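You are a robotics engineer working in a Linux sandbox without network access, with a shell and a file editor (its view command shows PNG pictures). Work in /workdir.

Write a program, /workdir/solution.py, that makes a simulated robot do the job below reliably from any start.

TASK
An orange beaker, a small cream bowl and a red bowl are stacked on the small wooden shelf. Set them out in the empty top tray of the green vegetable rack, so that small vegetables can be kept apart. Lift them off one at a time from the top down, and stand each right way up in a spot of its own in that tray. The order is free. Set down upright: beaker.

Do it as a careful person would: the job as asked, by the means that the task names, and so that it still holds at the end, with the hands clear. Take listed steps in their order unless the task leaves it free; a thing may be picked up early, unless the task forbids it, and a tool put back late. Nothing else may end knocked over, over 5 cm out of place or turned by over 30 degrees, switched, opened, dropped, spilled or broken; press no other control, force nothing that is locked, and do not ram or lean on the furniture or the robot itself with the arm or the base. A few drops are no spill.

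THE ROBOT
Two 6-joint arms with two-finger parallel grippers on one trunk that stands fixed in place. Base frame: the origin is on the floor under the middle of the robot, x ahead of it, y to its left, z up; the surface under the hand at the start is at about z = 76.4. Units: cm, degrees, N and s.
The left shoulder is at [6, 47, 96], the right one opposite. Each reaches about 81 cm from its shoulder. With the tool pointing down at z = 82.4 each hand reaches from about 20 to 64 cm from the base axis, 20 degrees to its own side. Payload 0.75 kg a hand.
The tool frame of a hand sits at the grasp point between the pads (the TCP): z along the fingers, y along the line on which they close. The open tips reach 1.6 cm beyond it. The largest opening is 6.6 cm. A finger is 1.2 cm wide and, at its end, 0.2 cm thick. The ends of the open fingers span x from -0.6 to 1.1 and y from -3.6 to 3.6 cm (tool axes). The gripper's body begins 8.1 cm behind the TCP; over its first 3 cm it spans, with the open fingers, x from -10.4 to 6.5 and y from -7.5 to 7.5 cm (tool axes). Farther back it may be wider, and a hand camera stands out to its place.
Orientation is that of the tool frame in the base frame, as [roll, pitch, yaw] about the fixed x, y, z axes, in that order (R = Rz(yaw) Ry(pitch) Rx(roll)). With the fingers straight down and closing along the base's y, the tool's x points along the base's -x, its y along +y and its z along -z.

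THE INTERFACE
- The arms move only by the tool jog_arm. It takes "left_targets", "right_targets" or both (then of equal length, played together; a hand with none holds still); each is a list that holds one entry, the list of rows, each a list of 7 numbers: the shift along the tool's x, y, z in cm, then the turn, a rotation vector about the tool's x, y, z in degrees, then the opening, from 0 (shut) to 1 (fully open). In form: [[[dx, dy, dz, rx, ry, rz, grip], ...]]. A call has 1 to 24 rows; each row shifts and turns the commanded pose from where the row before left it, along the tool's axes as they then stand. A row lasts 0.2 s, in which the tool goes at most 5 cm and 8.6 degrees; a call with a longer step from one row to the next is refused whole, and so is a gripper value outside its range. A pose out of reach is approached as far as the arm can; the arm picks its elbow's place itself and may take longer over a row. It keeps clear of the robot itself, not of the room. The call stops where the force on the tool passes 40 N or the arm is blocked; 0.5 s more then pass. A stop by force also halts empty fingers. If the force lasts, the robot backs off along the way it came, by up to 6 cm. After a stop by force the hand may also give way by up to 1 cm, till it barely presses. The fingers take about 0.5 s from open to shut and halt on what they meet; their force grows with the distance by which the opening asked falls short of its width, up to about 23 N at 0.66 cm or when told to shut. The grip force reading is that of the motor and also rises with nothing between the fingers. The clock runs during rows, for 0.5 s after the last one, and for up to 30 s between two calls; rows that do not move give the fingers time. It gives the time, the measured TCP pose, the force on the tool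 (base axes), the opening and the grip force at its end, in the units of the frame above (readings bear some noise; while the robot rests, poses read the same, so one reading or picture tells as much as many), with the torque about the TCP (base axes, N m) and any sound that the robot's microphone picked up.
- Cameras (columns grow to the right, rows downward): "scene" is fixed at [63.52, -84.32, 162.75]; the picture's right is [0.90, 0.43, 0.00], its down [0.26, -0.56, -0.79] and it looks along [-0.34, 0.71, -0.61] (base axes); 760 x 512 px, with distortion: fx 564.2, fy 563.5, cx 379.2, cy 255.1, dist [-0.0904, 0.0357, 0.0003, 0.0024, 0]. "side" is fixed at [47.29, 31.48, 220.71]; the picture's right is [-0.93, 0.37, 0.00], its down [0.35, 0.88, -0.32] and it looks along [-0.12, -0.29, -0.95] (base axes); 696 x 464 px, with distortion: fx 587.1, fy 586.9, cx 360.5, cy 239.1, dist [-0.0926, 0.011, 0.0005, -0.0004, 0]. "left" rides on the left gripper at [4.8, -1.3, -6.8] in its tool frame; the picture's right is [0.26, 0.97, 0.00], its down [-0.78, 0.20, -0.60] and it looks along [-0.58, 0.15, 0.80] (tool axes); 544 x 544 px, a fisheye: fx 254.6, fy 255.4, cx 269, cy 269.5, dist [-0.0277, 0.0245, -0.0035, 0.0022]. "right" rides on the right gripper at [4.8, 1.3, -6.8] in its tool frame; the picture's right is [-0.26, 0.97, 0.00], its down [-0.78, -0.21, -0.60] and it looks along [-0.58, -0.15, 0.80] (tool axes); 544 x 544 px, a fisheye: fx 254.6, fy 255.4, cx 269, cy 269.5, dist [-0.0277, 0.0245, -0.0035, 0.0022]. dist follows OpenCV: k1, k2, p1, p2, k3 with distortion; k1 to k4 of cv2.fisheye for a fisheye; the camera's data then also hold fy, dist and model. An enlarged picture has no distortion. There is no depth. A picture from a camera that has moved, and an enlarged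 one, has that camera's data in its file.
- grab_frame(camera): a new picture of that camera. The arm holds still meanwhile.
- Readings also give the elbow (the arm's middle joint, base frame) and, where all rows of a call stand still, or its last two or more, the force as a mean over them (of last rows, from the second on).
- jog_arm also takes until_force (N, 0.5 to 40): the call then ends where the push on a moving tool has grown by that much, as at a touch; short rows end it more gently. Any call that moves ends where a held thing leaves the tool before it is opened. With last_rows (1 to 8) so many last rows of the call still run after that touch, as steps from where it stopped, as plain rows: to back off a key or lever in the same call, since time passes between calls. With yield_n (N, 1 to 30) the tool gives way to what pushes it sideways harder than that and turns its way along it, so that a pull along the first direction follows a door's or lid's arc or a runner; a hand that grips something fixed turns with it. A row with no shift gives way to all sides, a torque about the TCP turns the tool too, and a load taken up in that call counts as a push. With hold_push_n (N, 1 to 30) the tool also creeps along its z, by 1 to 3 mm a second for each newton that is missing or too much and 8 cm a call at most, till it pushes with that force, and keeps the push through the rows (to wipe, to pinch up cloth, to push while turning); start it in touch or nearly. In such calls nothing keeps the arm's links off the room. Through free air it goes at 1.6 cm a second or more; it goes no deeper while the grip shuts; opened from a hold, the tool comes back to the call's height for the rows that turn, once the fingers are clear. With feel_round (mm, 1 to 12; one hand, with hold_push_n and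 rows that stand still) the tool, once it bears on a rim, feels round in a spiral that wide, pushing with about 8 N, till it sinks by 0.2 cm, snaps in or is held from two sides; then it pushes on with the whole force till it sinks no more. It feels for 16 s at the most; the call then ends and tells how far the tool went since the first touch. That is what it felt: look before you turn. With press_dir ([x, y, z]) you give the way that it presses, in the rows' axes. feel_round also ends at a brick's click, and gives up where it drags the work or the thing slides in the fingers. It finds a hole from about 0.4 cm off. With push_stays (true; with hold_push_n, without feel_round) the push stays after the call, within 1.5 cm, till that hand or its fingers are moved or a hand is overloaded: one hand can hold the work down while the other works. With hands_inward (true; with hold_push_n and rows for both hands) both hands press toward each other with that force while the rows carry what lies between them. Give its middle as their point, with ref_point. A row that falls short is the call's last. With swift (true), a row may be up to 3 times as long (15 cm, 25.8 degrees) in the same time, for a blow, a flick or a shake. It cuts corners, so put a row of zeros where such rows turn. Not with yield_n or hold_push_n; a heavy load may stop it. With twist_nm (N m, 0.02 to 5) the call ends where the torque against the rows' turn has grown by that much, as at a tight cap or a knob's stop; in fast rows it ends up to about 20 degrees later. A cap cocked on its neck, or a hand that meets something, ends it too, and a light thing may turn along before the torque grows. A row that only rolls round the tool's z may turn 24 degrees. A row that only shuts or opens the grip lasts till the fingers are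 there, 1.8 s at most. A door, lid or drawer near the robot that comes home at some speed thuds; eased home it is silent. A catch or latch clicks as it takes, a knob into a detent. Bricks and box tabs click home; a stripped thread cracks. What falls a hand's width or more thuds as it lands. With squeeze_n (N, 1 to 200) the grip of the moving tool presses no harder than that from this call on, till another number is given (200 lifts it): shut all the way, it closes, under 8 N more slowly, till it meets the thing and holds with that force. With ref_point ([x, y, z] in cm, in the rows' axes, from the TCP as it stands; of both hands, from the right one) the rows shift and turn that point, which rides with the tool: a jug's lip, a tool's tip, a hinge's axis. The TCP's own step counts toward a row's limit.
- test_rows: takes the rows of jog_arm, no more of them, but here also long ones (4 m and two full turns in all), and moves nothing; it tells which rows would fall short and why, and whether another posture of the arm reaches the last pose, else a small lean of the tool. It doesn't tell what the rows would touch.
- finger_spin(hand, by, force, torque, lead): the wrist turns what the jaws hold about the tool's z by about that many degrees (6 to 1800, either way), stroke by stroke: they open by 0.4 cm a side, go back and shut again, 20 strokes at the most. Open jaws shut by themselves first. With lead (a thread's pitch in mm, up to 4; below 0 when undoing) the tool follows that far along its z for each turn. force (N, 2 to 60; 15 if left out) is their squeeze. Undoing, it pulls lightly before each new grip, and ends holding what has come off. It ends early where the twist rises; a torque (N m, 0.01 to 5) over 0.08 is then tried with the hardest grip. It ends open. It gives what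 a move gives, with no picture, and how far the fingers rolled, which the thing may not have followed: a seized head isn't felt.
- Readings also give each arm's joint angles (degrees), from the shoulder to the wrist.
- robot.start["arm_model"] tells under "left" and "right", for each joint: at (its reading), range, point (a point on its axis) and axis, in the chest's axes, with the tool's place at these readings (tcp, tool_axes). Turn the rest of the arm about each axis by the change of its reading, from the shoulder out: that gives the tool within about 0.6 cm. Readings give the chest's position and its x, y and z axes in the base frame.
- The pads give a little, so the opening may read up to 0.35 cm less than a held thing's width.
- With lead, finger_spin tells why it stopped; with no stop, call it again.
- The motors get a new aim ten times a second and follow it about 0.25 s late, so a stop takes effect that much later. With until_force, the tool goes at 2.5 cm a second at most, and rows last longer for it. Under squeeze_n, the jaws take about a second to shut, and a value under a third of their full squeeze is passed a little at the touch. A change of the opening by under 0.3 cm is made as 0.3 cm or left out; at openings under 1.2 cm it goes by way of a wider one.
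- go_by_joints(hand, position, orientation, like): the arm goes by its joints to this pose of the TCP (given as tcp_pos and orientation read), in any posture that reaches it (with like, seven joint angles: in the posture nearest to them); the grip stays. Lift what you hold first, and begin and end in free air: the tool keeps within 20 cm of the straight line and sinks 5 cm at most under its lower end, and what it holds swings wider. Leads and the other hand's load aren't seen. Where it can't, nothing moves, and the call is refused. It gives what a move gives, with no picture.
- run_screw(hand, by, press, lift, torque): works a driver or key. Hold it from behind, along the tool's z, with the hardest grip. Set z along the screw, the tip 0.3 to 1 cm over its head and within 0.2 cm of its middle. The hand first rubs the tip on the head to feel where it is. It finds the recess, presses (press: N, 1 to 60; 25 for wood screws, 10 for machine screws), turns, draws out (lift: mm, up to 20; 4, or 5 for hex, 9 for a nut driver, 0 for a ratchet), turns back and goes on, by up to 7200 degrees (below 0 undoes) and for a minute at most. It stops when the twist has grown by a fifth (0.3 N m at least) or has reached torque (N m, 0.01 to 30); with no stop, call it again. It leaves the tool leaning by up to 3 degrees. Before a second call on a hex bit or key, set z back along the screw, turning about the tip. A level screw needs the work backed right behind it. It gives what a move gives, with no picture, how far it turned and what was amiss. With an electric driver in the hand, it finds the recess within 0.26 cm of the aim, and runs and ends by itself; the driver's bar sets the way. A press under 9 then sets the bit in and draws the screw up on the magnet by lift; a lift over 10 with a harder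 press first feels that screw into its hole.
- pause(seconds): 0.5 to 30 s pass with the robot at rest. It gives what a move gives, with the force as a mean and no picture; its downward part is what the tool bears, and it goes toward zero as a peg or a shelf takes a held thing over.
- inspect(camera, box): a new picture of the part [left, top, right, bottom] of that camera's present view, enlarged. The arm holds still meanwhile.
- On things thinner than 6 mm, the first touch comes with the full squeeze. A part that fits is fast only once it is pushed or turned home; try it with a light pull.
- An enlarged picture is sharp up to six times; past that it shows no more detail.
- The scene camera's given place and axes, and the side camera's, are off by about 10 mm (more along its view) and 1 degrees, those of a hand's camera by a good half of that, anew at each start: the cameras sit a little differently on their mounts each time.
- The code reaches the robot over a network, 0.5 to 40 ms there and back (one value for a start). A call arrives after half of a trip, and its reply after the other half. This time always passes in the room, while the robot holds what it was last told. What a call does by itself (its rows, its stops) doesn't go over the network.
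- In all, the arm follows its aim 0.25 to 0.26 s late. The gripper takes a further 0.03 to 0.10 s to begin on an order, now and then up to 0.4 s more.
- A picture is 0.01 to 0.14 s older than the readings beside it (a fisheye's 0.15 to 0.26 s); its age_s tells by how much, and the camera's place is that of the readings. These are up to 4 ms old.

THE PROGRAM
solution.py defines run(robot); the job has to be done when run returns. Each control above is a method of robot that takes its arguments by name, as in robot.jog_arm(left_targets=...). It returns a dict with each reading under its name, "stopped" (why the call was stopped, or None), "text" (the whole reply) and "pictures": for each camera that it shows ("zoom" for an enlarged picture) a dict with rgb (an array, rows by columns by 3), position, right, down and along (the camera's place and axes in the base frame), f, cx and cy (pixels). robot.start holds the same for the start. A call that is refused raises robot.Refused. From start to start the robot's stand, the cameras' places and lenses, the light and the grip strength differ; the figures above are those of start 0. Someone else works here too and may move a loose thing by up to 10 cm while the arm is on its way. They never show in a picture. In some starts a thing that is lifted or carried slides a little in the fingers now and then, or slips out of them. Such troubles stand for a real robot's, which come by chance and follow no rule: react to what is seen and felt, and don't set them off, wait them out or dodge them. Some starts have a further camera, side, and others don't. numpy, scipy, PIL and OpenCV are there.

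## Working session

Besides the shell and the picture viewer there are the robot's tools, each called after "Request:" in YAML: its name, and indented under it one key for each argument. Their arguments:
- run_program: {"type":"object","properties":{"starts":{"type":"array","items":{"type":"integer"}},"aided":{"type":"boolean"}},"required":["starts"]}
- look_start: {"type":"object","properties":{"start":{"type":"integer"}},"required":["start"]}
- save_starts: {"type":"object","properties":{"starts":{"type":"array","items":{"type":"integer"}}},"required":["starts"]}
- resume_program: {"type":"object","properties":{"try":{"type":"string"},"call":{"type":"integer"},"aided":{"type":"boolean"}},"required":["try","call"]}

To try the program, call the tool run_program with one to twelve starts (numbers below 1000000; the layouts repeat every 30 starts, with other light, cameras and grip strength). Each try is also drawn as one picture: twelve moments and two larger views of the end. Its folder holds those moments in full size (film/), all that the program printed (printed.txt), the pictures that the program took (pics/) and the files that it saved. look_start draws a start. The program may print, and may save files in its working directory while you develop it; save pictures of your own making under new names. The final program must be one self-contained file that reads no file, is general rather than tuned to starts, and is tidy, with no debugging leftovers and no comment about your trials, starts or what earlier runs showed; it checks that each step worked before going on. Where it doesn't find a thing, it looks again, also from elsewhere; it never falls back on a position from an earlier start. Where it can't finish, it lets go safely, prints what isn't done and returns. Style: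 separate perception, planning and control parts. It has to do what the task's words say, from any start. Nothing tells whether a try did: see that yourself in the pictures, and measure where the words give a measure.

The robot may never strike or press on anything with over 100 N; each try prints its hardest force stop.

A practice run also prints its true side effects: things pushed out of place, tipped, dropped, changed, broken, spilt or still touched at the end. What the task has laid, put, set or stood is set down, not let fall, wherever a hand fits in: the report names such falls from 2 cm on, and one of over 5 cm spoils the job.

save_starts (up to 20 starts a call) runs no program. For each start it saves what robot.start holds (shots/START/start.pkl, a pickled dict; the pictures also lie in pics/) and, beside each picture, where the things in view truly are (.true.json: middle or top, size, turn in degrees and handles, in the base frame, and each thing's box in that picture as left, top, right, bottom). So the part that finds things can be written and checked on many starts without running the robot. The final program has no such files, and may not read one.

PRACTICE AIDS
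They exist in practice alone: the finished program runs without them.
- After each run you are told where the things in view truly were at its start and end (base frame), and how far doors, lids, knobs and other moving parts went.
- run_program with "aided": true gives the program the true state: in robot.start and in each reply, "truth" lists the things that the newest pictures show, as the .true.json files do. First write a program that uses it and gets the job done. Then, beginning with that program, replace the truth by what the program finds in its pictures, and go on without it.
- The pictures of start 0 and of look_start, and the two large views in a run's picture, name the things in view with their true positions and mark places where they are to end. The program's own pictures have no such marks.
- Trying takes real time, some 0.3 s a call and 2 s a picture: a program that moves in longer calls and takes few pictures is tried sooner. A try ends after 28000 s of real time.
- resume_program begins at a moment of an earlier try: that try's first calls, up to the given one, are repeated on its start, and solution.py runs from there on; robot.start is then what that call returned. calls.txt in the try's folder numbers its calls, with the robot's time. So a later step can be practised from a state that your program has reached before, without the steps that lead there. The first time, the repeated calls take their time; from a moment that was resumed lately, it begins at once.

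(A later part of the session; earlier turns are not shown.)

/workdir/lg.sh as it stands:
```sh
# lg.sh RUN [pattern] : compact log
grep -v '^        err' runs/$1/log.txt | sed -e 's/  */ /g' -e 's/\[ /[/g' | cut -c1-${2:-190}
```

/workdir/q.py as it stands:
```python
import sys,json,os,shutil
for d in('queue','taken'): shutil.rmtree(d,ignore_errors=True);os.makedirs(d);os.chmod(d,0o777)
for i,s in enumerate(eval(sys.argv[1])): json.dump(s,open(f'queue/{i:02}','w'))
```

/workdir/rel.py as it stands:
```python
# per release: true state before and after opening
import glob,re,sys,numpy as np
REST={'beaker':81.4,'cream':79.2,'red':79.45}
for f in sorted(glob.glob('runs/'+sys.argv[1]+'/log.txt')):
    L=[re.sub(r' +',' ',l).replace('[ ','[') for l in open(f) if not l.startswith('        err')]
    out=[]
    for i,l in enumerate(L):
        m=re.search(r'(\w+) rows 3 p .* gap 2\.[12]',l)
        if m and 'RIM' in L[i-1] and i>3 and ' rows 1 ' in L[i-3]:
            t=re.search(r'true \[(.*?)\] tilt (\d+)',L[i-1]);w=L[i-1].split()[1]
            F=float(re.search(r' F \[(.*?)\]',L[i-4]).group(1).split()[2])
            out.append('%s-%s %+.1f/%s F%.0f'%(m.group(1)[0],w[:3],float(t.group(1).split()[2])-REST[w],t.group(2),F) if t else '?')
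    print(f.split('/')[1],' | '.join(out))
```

```bash
cd /workdir && for s in 49 50 51 52; do echo == $s; sh lg.sh 022_start$s 170 | grep -A22 DROPPED | grep -E 'RIM|PLAN|FALLEN|PRINT|DROPPED'; done
```

```text
== 49
DROPPED {'ware': 'red', 'rise': 4}
 RIM red bowl NONE [37.7, 22.6, 89.5]
PRINT Trouble: the red bowl is not in the hand
 RIM beaker [44.6 -40.9 86.75] tilt 1.8 sup 1.00 ext 1.00 pinch [-0.16 -16.06 23. ] [-0.13 0.02 -0.99] true [43.5 -40.4 81.4] tilt 0
 RIM cream bowl [43.14 -26.49 82.12] tilt 1.8 sup 1.00 ext 1.00 pinch [0.25 0.45 27.57] [-0.13 0.02 -0.99] true [43.1 -25.9 79.2] tilt 0
 RIM red bowl NONE [37.7, 22.6, 89.5]
 RIM red bowl [37. 22.69 92.97] tilt 3.5 sup 0.94 ext 0.94 pinch [6.37 0.63 18.81] [0.05 0. -1. ] true [37.7 22.6 89.5] tilt 0
PLAN red bowl Grip(hand='left', azimuth=210, lean=0)
 RIM red bowl [36.91 23.08 92.17] tilt 2.3 sup 1.00 ext 0.84 pinch [0.22 -1.14 6.54] [-0.02 0.25 -0.97] true [37.7 22.6 89.5] tilt 0
 RIM red bowl [37.06 23.18 92.12] tilt 2.1 sup 0.93 ext 0.67 pinch [0.37 0.3 3.05] [-0. 0.21 -0.98] true [37.7 22.6 89.5] tilt 0
== 50
DROPPED {'ware': 'beaker', 'rise': 4}
 RIM beaker NONE [38.7, 18.1, 92.9]
PRINT Trouble: the beaker is not in the hand
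 RIM beaker NONE [38.7, 18.1, 92.9]
 RIM cream bowl NONE [39.0, 18.0, 90.0]
 RIM red bowl NONE [39.0, 18.0, 89.5]
 RIM beaker [38.83 18.09 97.96] tilt 0.3 sup 0.93 ext 0.93 pinch [3.43 -1.59 13.36] [-0.01 -0. -1. ] true [38.7 18.1 92.9] tilt 0
 RIM cream bowl [39.22 17.98 92.75] tilt 2.3 sup 0.95 ext 0.73 pinch [-2.42 -4.54 18.48] [0.03 0. -1. ] true [39. 18. 90.] tilt 0
 RIM red bowl [39.26 18.01 92.86] tilt 1.7 sup 0.98 ext 0.98 pinch [-3.53 -5.47 18.78] [-0.03 -0.03 -1. ] true [39. 18. 89.5] tilt 0
PLAN beaker Grip(hand='left', azimuth=255, lean=-20)
 RIM beaker [38.42 17.97 98.22] tilt 1.6 sup 0.89 ext 0.89 pinch [0.64 0.18 5.82] [-0.36 0.08 -0.93] true [38.7 18.1 92.9] tilt 0
 RIM beaker [38.35 17.87 98.2 ] tilt 1.0 sup 0.92 ext 0.76 pinch [0.55 0.15 3.32] [-0.34 0.07 -0.94] true [38.7 18.1 92.9] tilt 0
== 51
DROPPED {'ware': 'cream', 'rise': 4}
 RIM cream bowl NONE [38.8, 23.2, 90.0]
PRINT Trouble: the cream bowl is not in the hand
 RIM beaker [43.45 -41.17 86.29] tilt 0.6 sup 1.00 ext 1.00 pinch [1.04 -15.32 22.91] [-0.12 -0.01 -0.99] true [43.6 -40.5 81.4] tilt 0
 RIM cream bowl NONE [38.8, 23.2, 90.0]
 RIM red bowl NONE [38.9, 23.0, 89.5]
 RIM cream bowl [39.71 24.47 92.65] tilt 3.2 sup 1.00 ext 1.00 pinch [-4.05 2.79 18.74] [-0.04 0.04 -1. ] true [38.8 23.2 90. ] tilt 0
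 RIM red bowl [39.84 24.26 92.76] tilt 4.0 sup 0.97 ext 0.97 pinch [-6.3 0.71 18.8 ] [-0.06 0.03 -1. ] true [38.9 23. 89.5] tilt 0
PLAN cream bowl Grip(hand='left', azimuth=210, lean=0)
 RIM cream bowl [39.22 23.7 93.07] tilt 2.7 sup 1.00 ext 0.75 pinch [0.6 -2.26 6.3 ] [-0.02 0.16 -0.99] true [38.8 23.2 90. ] tilt 0
 RIM cream bowl [39.04 23.46 93.14] tilt 2.9 sup 0.98 ext 0.71 pinch [0.48 -0.31 2.92] [0.01 0.21 -0.98] true [38.8 23.2 90. ] tilt 0
== 52
DROPPED {'ware': 'beaker', 'rise': 5, 'tilt': 20, 'dir': 0}
 RIM beaker NONE [39.1, 18.6, 93.5]
PRINT Trouble: the beaker is not in the hand
 RIM beaker NONE [39.1, 18.6, 93.5]
 RIM cream bowl NONE [39.0, 18.0, 90.0]
 RIM red bowl NONE [39.0, 18.0, 89.5]
 RIM beaker [40.05 17.19 98.21] tilt 22.7 sup 1.00 ext 1.00 pinch [0.95 -1.72 11.71] [-0.15 0.35 -0.92] true [39.1 18.6 93.5] tilt 21
 RIM cream bowl [39.75 18.48 92.7 ] tilt 0.7 sup 0.93 ext 0.65 pinch [-1.83 -5.1 18.62] [-0.02 -0. -1. ] true [39. 18. 90.] tilt 0
 RIM red bowl [39.76 18.55 92.79] tilt 2.1 sup 0.90 ext 0.90 pinch [-3.87 -5.54 18.81] [-0.05 -0.02 -1. ] true [39. 18. 89.5] tilt 0
PLAN beaker Grip(hand='left', azimuth=105, lean=10)
 RIM beaker [40.1 16.83 98.55] tilt 22.4 sup 1.00 ext 0.75 pinch [0.28 0.47 5.57] [0.14 0.06 -0.99] true [39.1 18.6 93.5] tilt 21
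 RIM beaker [40.06 16.71 98.6 ] tilt 22.5 sup 0.92 ext 0.63 pinch [0.38 -0.03 2.71] [0.18 0.07 -0.98] true [39.1 18.6 93.5] tilt 21
```

```bash
cd /workdir && python3 q.py "[dict(ware='beaker',rise=7,tilt=35,dir=90),dict(ware='beaker',nth=2,rise=3,tilt=30,dir=0),dict(ware='cream',rise=6.5,tilt=15,dir=0,off=[-2,0,0]),dict(ware='beaker',nth=2,rise=3,tilt=30,dir=-90)]"
```

```text
(no output)
```

Request:
run_program:
  starts: [53,54,55,56]
  aided: true

```text
start 53: the program ran to its end; ended at 266 s after 248 calls; force stops 0; side effects: none; picture: runs/023_start53/film.png
truly, at the start (base frame, cm): beaker middle [39.0, 23.0, 92.9], turned -90.0 degrees; top vegetable tray top [42.0, -21.0, 76.4], turned -90.0 degrees; enamel bowl middle [39.0, 23.0, 90.0], turned -90.0 degrees; enamel bowl middle [39.0, 23.0, 89.5], turned -90.0 degrees; meter key enter middle [53.6, 32.5, 125.4], slid to -0.0 (shut 0.0, open 0.3); rechargeable lantern middle [42.0, 46.0, 111.8], turned -90.0 degrees; kitchen light switch middle [57.8, 20.0, 130.0], turned to 50.0 degrees (shut 0.0, open 50.0); meter key nine middle [53.6, 32.5, 129.1], slid to -0.0 (shut 0.0, open 0.3); meter key zero middle [53.6, 36.0, 125.4], slid to -0.0 (shut 0.0, open 0.3); green lantern button middle [50.1, 30.5, 89.5], slid to -0.0 (shut 0.0, open 0.3); rechargeable lantern middle [54.5, 30.5, 96.4], turned -90.0 degrees; meter key six middle [53.6, 32.5, 132.8], slid to -0.0 (shut 0.0, open 0.3); meter key eight middle [53.6, 36.0, 129.1], slid to -0.0 (shut 0.0, open 0.3); meter key clear middle [53.6, 39.5, 125.4], slid to -0.0 (shut 0.0, open 0.3); meter key five middle [53.6, 36.0, 132.8], slid to -0.0 (shut 0.0, open 0.3); meter key three middle [53.6, 32.5, 136.5],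 slid to -0.0 (shut 0.0, open 0.3)
truly, at the end (base frame, cm): beaker middle [42.3, -40.5, 81.4], turned -150.0 degrees; top vegetable tray top [42.0, -21.0, 76.4], turned -90.0 degrees; enamel bowl middle [42.7, -25.7, 79.2], turned -129.0 degrees; enamel bowl middle [44.7, -9.1, 79.4], turned -143.0 degrees; rechargeable lantern middle [42.0, 46.0, 111.8], turned -90.0 degrees; meter key enter middle [53.6, 32.5, 125.4], slid to -0.0 (shut 0.0, open 0.3); meter key zero middle [53.6, 36.0, 125.4], slid to -0.0 (shut 0.0, open 0.3); meter key clear middle [53.6, 39.5, 125.4], slid to -0.0 (shut 0.0, open 0.3); meter key nine middle [53.6, 32.5, 129.1], slid to -0.0 (shut 0.0, open 0.3); green lantern button middle [50.1, 30.5, 89.5], slid to -0.0 (shut 0.0, open 0.3); meter key eight middle [53.6, 36.0, 129.1], slid to -0.0 (shut 0.0, open 0.3); meter key seven middle [53.6, 39.5, 129.1], slid to -0.0 (shut 0.0, open 0.3); meter key six middle [53.6, 32.5, 132.8], slid to -0.0 (shut 0.0, open 0.3); rechargeable lantern middle [54.5, 30.5, 96.4], turned -90.0 degrees; meter key five middle [53.6, 36.0, 132.8], slid to -0.0 (shut 0.0, open 0.3)
truly, parts that move: meter key enter slides from 0 (shut) to 3 (open) mm: -0 at the start, -0 to -0 on the way, -0 at the end; kitchen light switch turns from 0 (shut) to 50 (open) degrees: 50 at the start, 50 to 50 on the way, 50 at the end; meter key nine slides from 0 (shut) to 3 (open) mm: -0 at the start, -0 to -0 on the way, -0 at the end; meter key zero slides from 0 (shut) to 3 (open) mm: -0 at the start, -0 to -0 on the way, -0 at the end; green lantern button slides from 0 (shut) to 3 (open) mm: -0 at the start, -0 to -0 on the way, -0 at the end; meter key six slides from 0 (shut) to 3 (open) mm: -0 at the start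, -0 to -0 on the way, -0 at the end; meter key eight slides from 0 (shut) to 3 (open) mm: -0 at the start, -0 to -0 on the way, -0 at the end; meter key clear slides from 0 (shut) to 3 (open) mm: -0 at the start, -0 to -0 on the way, -0 at the end
scenario {'ware': 'beaker', 'rise': 7, 'tilt': 35, 'dir': 90}
Trouble: the beaker is not in the hand
Done.

start 54: the program ran to its end; ended at 264 s after 227 calls; force stops 0; side effects: none; picture: runs/023_start54/film.png
truly, at the start (base frame, cm): beaker middle [39.0, 18.0, 92.9], turned -90.0 degrees; top vegetable tray top [42.0, -26.0, 76.4], turned -90.0 degrees; enamel bowl middle [39.0, 18.0, 90.0], turned -90.0 degrees; enamel bowl middle [39.0, 18.0, 89.5], turned -90.0 degrees; meter key enter middle [53.6, 27.5, 125.4], slid to -0.0 (shut 0.0, open 0.3); orange lantern button middle [37.6, 41.0, 104.9], slid to -0.0 (shut 0.0, open 0.3); kitchen light switch middle [57.8, 15.0, 130.0], turned to 50.0 degrees (shut 0.0, open 50.0); rechargeable lantern middle [42.0, 41.0, 111.8], turned -90.0 degrees; meter key nine middle [53.6, 27.5, 129.1], slid to -0.0 (shut 0.0, open 0.3); green lantern button middle [50.1, 25.5, 89.5], slid to -0.0 (shut 0.0, open 0.3); rechargeable lantern middle [54.5, 25.5, 96.4], turned -90.0 degrees; meter key six middle [53.6, 27.5, 132.8], slid to -0.0 (shut 0.0, open 0.3); meter key eight middle [53.6, 31.0, 129.1], slid to -0.0 (shut 0.0, open 0.3); meter key three middle [53.6, 27.5, 136.5], slid to -0.0 (shut 0.0, open 0.3); meter key seven middle [53.6, 34.5, 129.1], slid to -0.0 (shut 0.0, open 0.3); meter key two middle [53.6, 31.0, 136.5], slid to -0.0 (shut 0.0, open 0.3)
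truly, at the end (base frame, cm): beaker middle [43.1, -45.5, 81.4], turned -168.0 degrees; top vegetable tray top [42.0, -26.0, 76.4], turned -90.0 degrees; enamel bowl middle [42.9, -29.2, 79.2], turned -85.0 degrees; enamel bowl middle [44.0, -11.6, 79.4], turned -179.0 degrees; orange lantern button middle [37.6, 41.0, 104.9], slid to -0.0 (shut 0.0, open 0.3); rechargeable lantern middle [42.0, 41.0, 111.8], turned -90.0 degrees; meter key enter middle [53.6, 27.5, 125.4], slid to -0.0 (shut 0.0, open 0.3); meter key nine middle [53.6, 27.5, 129.1], slid to -0.0 (shut 0.0, open 0.3); battery charge switch middle [31.8, 56.0, 93.0], turned to -0.0 degrees (shut 0.0, open 50.0); meter key six middle [53.6, 27.5, 132.8], slid to -0.0 (shut 0.0, open 0.3); meter key three middle [53.6, 27.5, 136.5], slid to -0.0 (shut 0.0, open 0.3); green lantern button middle [50.1, 25.5, 89.5], slid to -0.0 (shut 0.0, open 0.3); meter key two middle [53.6, 31.0, 136.5], slid to -0.0 (shut 0.0, open 0.3); meter key one middle [53.6, 34.5, 136.5], slid to -0.0 (shut 0.0, open 0.3); rechargeable lantern middle [54.5, 25.5, 96.4], turned -90.0 degrees; kitchen light switch middle [57.8, 15.0, 130.0], turned to 50.0 degrees (shut 0.0, open 50.0)
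truly, parts that move: meter key enter slides from 0 (shut) to 3 (open) mm: -0 at the start, -0 to -0 on the way, -0 at the end; orange lantern button slides from 0 (shut) to 3 (open) mm: -0 at the start, -0 to -0 on the way, -0 at the end; kitchen light switch turns from 0 (shut) to 50 (open) degrees: 50 at the start, 50 to 50 on the way, 50 at the end; meter key nine slides from 0 (shut) to 3 (open) mm: -0 at the start, -0 to -0 on the way, -0 at the end; green lantern button slides from 0 (shut) to 3 (open) mm: -0 at the start, -0 to -0 on the way, -0 at the end; meter key six slides from 0 (shut) to 3 (open) mm: -0 at the start, -0 to -0 on the way, -0 at the end; meter key eight slides from 0 (shut) to 3 (open) mm: -0 at the start, -0 to -0 on the way, -0 at the end; meter key three slides from 0 (shut) to 3 (open) mm: -0 at the start, -0 to -0 on the way, -0 at the end
scenario {'ware': 'cream', 'rise': 6.5, 'tilt': 15, 'dir': 0, 'off': [-2, 0, 0]}
Trouble: the cream bowl is not in the hand
Done.

start 55: the program ran to its end; ended at 260 s after 230 calls; force stops 0; side effects: none; picture: runs/023_start55/film.png
truly, at the start (base frame, cm): beaker middle [39.0, 23.0, 92.9], turned -90.0 degrees; top vegetable tray top [42.0, -21.0, 76.4], turned -90.0 degrees; enamel bowl middle [39.0, 23.0, 90.0], turned -90.0 degrees; enamel bowl middle [39.0, 23.0, 89.5], turned -90.0 degrees; kitchen light switch middle [57.8, 20.0, 130.0], turned to 50.0 degrees (shut 0.0, open 50.0); orange lantern button middle [37.6, 46.0, 104.9], slid to -0.0 (shut 0.0, open 0.3); rechargeable lantern middle [42.0, 46.0, 111.8], turned -90.0 degrees; green lantern button middle [50.1, 30.5, 89.5], slid to -0.0 (shut 0.0, open 0.3); rechargeable lantern middle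 [54.5, 30.5, 96.4], turned -90.0 degrees; galley light switch middle [57.8, 20.0, 142.0], turned to 50.0 degrees (shut 0.0, open 50.0)
truly, at the end (base frame, cm): beaker middle [40.9, -40.7, 81.4], turned -80.0 degrees; top vegetable tray top [42.0, -21.0, 76.4], turned -90.0 degrees; enamel bowl middle [41.7, -23.2, 79.2], turned -118.0 degrees; enamel bowl middle [46.3, -7.0, 79.4], turned -120.0 degrees; orange lantern button middle [37.6, 46.0, 104.9], slid to -0.0 (shut 0.0, open 0.3); rechargeable lantern middle [42.0, 46.0, 111.8], turned -90.0 degrees; green lantern button middle [50.1, 30.5, 89.5], slid to -0.0 (shut 0.0, open 0.3); rechargeable lantern middle [54.5, 30.5, 96.4], turned -90.0 degrees; kitchen light switch middle [57.8, 20.0, 130.0], turned to 50.0 degrees (shut 0.0, open 50.0)
truly, parts that move: kitchen light switch turns from 0 (shut) to 50 (open) degrees: 50 at the start, 50 to 50 on the way, 50 at the end; orange lantern button slides from 0 (shut) to 3 (open) mm: -0 at the start, -0 to -0 on the way, -0 at the end; green lantern button slides from 0 (shut) to 3 (open) mm: -0 at the start, -0 to -0 on the way, -0 at the end; galley light switch turns from 0 (shut) to 50 (open) degrees: 50 at the start, 50 to 50 on the way, 50 at the end; battery charge switch turns from 0 (shut) to 50 (open) degrees: -0 at the start, -0 to -0 on the way, -0 at the end
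scenario {'ware': 'beaker', 'nth': 2, 'rise': 3, 'tilt': 30, 'dir': -90}
Trouble: the beaker is not in the hand
Done.

start 56: the program ran to its end; ended at 263 s after 216 calls; force stops 0; side effects: none; picture: runs/023_start56/film.png
truly, at the start (base frame, cm): beaker middle [39.0, 18.0, 92.9], turned -90.0 degrees; top vegetable tray top [42.0, -26.0, 76.4], turned -90.0 degrees; enamel bowl middle [39.0, 18.0, 90.0], turned -90.0 degrees; enamel bowl middle [39.0, 18.0, 89.5], turned -90.0 degrees; meter key enter middle [53.6, 27.5, 125.4], slid to -0.0 (shut 0.0, open 0.3); kitchen light switch middle [57.8, 15.0, 130.0], turned to 50.0 degrees (shut 0.0, open 50.0); orange lantern button middle [37.6, 41.0, 104.9], slid to -0.0 (shut 0.0, open 0.3); meter key nine middle [53.6, 27.5, 129.1], slid to -0.0 (shut 0.0, open 0.3); rechargeable lantern middle [42.0, 41.0, 111.8], turned -90.0 degrees; meter key zero middle [53.6, 31.0, 125.4], slid to -0.0 (shut 0.0, open 0.3); green lantern button middle [50.1, 25.5, 89.5], slid to -0.0 (shut 0.0, open 0.3); rechargeable lantern middle [54.5, 25.5, 96.4], turned -90.0 degrees; meter key six middle [53.6, 27.5, 132.8], slid to -0.0 (shut 0.0, open 0.3); meter key eight middle [53.6, 31.0, 129.1], slid to -0.0 (shut 0.0, open 0.3); meter key clear middle [53.6, 34.5, 125.4], slid to -0.0 (shut 0.0, open 0.3); meter key five middle [53.6, 31.0, 132.8], slid to -0.0 (shut 0.0, open 0.3)
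truly, at the end (base frame, cm): beaker middle [42.0, -45.7, 81.4], turned -178.0 degrees; top vegetable tray top [42.0, -26.0, 76.4], turned -90.0 degrees; enamel bowl middle [42.1, -29.4, 79.2], turned 141.0 degrees; enamel bowl middle [41.7, -12.9, 79.4], turned -131.0 degrees; orange lantern button middle [37.6, 41.0, 104.9], slid to -0.0 (shut 0.0, open 0.3); rechargeable lantern middle [42.0, 41.0, 111.8], turned -90.0 degrees; meter key enter middle [53.6, 27.5, 125.4], slid to -0.0 (shut 0.0, open 0.3); meter key zero middle [53.6, 31.0, 125.4], slid to -0.0 (shut 0.0, open 0.3); meter key clear middle [53.6, 34.5, 125.4], slid to -0.0 (shut 0.0, open 0.3); meter key nine middle [53.6, 27.5, 129.1], slid to -0.0 (shut 0.0, open 0.3); meter key eight middle [53.6, 31.0, 129.1], slid to -0.0 (shut 0.0, open 0.3); meter key seven middle [53.6, 34.5, 129.1], slid to -0.0 (shut 0.0, open 0.3); meter key six middle [53.6, 27.5, 132.8], slid to -0.0 (shut 0.0, open 0.3); meter key five middle [53.6, 31.0, 132.8], slid to -0.0 (shut 0.0, open 0.3); battery charge switch middle [31.8, 56.0, 93.0], turned to -0.0 degrees (shut 0.0, open 50.0); meter key four middle [53.6, 34.5, 132.8], slid to -0.0 (shut 0.0, open 0.3)
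truly, parts that move: meter key enter slides from 0 (shut) to 3 (open) mm: -0 at the start, -0 to -0 on the way, -0 at the end; kitchen light switch turns from 0 (shut) to 50 (open) degrees: 50 at the start, 50 to 50 on the way, 50 at the end; orange lantern button slides from 0 (shut) to 3 (open) mm: -0 at the start, -0 to -0 on the way, -0 at the end; meter key nine slides from 0 (shut) to 3 (open) mm: -0 at the start, -0 to -0 on the way, -0 at the end; meter key zero slides from 0 (shut) to 3 (open) mm: -0 at the start, -0 to -0 on the way, -0 at the end; green lantern button slides from 0 (shut) to 3 (open) mm: -0 at the start, -0 to -0 on the way, -0 at the end; meter key six slides from 0 (shut) to 3 (open) mm: -0 at the start, -0 to -0 on the way, -0 at the end; meter key eight slides from 0 (shut) to 3 (open) mm: -0 at the start, -0 to -0 on the way, -0 at the end
scenario {'ware': 'beaker', 'nth': 2, 'rise': 3, 'tilt': 30, 'dir': 0}
Trouble: the beaker has been moved
Trouble: the beaker is not in the hand
Done.
```

```bash
cd /workdir && for s in 53 54 55 56; do echo == $s; sh lg.sh 023_start$s 170 | grep -A24 DROPPED | grep -E 'RIM|PLAN|FALLEN|PRINT|DROPPED' | head -9; done; python3 rel.py '02[23]*'
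```

```text
== 53
DROPPED {'ware': 'beaker', 'rise': 7, 'tilt': 35, 'dir': 90}
 RIM beaker NONE [38.8, 22.5, 92.9]
PRINT Trouble: the beaker is not in the hand
 RIM beaker NONE [38.8, 22.5, 92.9]
 RIM cream bowl NONE [39.0, 23.0, 90.0]
 RIM red bowl NONE [39.0, 23.0, 89.5]
 RIM beaker [39.28 22.46 98.17] tilt 1.8 sup 0.96 ext 0.96 pinch [3.21 -0.86 8.11] [-0.09 -0.04 -1. ] true [38.8 22.5 92.9] tilt 0
 RIM cream bowl [39.53 22.9 92.76] tilt 1.3 sup 0.99 ext 0.64 pinch [-4.15 -3.11 14.25] [-0.08 -0.04 -1. ] true [39. 23. 90.] tilt 0
 RIM red bowl [39.59 22.96 92.76] tilt 1.6 sup 1.00 ext 0.82 pinch [-5.85 -2.81 14.41] [-0.08 -0.04 -1. ] true [39. 23. 89.5] tilt 0
== 54
DROPPED {'ware': 'cream', 'rise': 6.5, 'tilt': 15, 'dir': 0, 'off': [-2, 0, 0]}
 RIM cream bowl NONE [38.4, 17.9, 90.0]
PRINT Trouble: the cream bowl is not in the hand
 RIM beaker [42.27 -45.59 85.95] tilt 0.4 sup 1.00 ext 1.00 pinch [2.54 -15.22 23.5 ] [-0.12 -0.01 -0.99] true [43.1 -45.5 81.4] tilt 0
 RIM cream bowl NONE [38.4, 17.9, 90.0]
 RIM red bowl NONE [39.0, 17.9, 89.5]
 RIM cream bowl [38.04 18.06 92.88] tilt 3.3 sup 1.00 ext 1.00 pinch [5.57 -1.47 18.69] [0.04 -0.01 -1. ] true [38.4 17.9 90. ] tilt 0
 RIM red bowl [38.64 18.13 93.02] tilt 1.2 sup 0.97 ext 0.97 pinch [-1.23 -6.66 18.49] [0. -0.03 -1. ] true [39. 17.9 89.5] tilt 0
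PLAN cream bowl Grip(hand='left', azimuth=210, lean=-10)
== 55
DROPPED {'ware': 'beaker', 'nth': 2, 'rise': 3, 'tilt': 30, 'dir': -90}
 RIM beaker NONE [40.5, -3.5, 81.4]
PRINT Trouble: the beaker is not in the hand
 RIM beaker [41.28 -4.13 86.24] tilt 1.2 sup 1.00 ext 1.00 pinch [1.9 13.49 23.22] [-0.12 -0.01 -0.99] true [40.5 -3.5 81.4] tilt 0
 RIM cream bowl NONE [38.9, 23.0, 90.0]
 RIM red bowl NONE [39.0, 23.0, 89.5]
 RIM cream bowl [39.35 22.22 92.82] tilt 2.3 sup 1.00 ext 1.00 pinch [-2.38 4.84 19.03] [0.03 0.01 -1. ] true [38.9 23. 90. ] tilt 0
 RIM red bowl [39.43 22.33 92.93] tilt 2.0 sup 1.00 ext 1.00 pinch [-3.61 5.59 18.78] [-0.01 -0.03 -1. ] true [39. 23. 89.5] tilt 0
PLAN beaker Grip(hand='right', azimuth=180, lean=0)
== 56
DROPPED {'ware': 'beaker', 'nth': 2, 'rise': 3, 'tilt': 30, 'dir': 0}
 RIM beaker NONE [42.7, -6.3, 81.4]
PRINT Trouble: the beaker is not in the hand
 RIM beaker [42.28 -6.79 85.95] tilt 0.7 sup 1.00 ext 1.00 pinch [1.15 16.36 23.67] [-0.13 0.01 -0.99] true [42.7 -6.3 81.4] tilt 0
 RIM cream bowl NONE [39.0, 18.0, 90.0]
 RIM red bowl NONE [39.0, 18.0, 89.5]
 RIM cream bowl [38.42 17.93 92.88] tilt 3.6 sup 1.00 ext 1.00 pinch [-0.87 -5.15 18.02] [0.04 0.02 -1. ] true [39. 18. 90.] tilt 0
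 RIM red bowl [38.54 18.07 92.93] tilt 4.9 sup 0.95 ext 0.95 pinch [-3.76 -5.27 17.91] [0.08 -0.02 -1. ] true [39. 18. 89.5] tilt 0
PLAN beaker Grip(hand='right', azimuth=180, lean=0)
022_start49 l-bea +0.2/4 F12 | r-bea +0.2/5 F10 | l-cre +0.2/4 F9 | r-cre +0.1/3 F10 | l-red +0.1/3 F8
022_start50 l-bea +0.0/1 F13 | r-bea +0.2/5 F13 | l-cre +0.1/1 F10 | r-cre +0.1/2 F11 | l-red +0.1/3 F3
022_start51 l-bea +0.4/3 F3 | r-bea +0.2/4 F14 | l-cre +0.1/1 F6 | r-cre +0.1/3 F11 | l-red +0.0/1 F12
022_start52 l-bea +0.2/4 F8 | r-bea +0.1/1 F14 | l-cre +0.1/2 F8 | r-cre +0.0/1 F19 | l-red +0.0/1 F8
023_start53 l-bea +0.1/1 F8 | r-bea +0.1/2 F15 | l-cre +0.1/3 F8 | r-cre +0.1/2 F13 | l-red -0.0/0 F7
023_start54 l-bea +0.0/0 F12 | r-bea +0.2/5 F17 | ? | r-cre +0.2/4 F14 | l-red +0.1/3 F6
023_start55 l-bea +0.2/3 F3 | r-bea +0.1/2 F12 | l-cre +0.1/3 F9 | r-cre +0.3/6 F10 | l-red +0.1/2 F6
023_start56 l-bea +0.3/4 F2 | r-bea +0.0/1 F17 | l-cre +0.1/3 F6 | r-cre +0.0/1 F11 | l-red +0.1/3 F7
```

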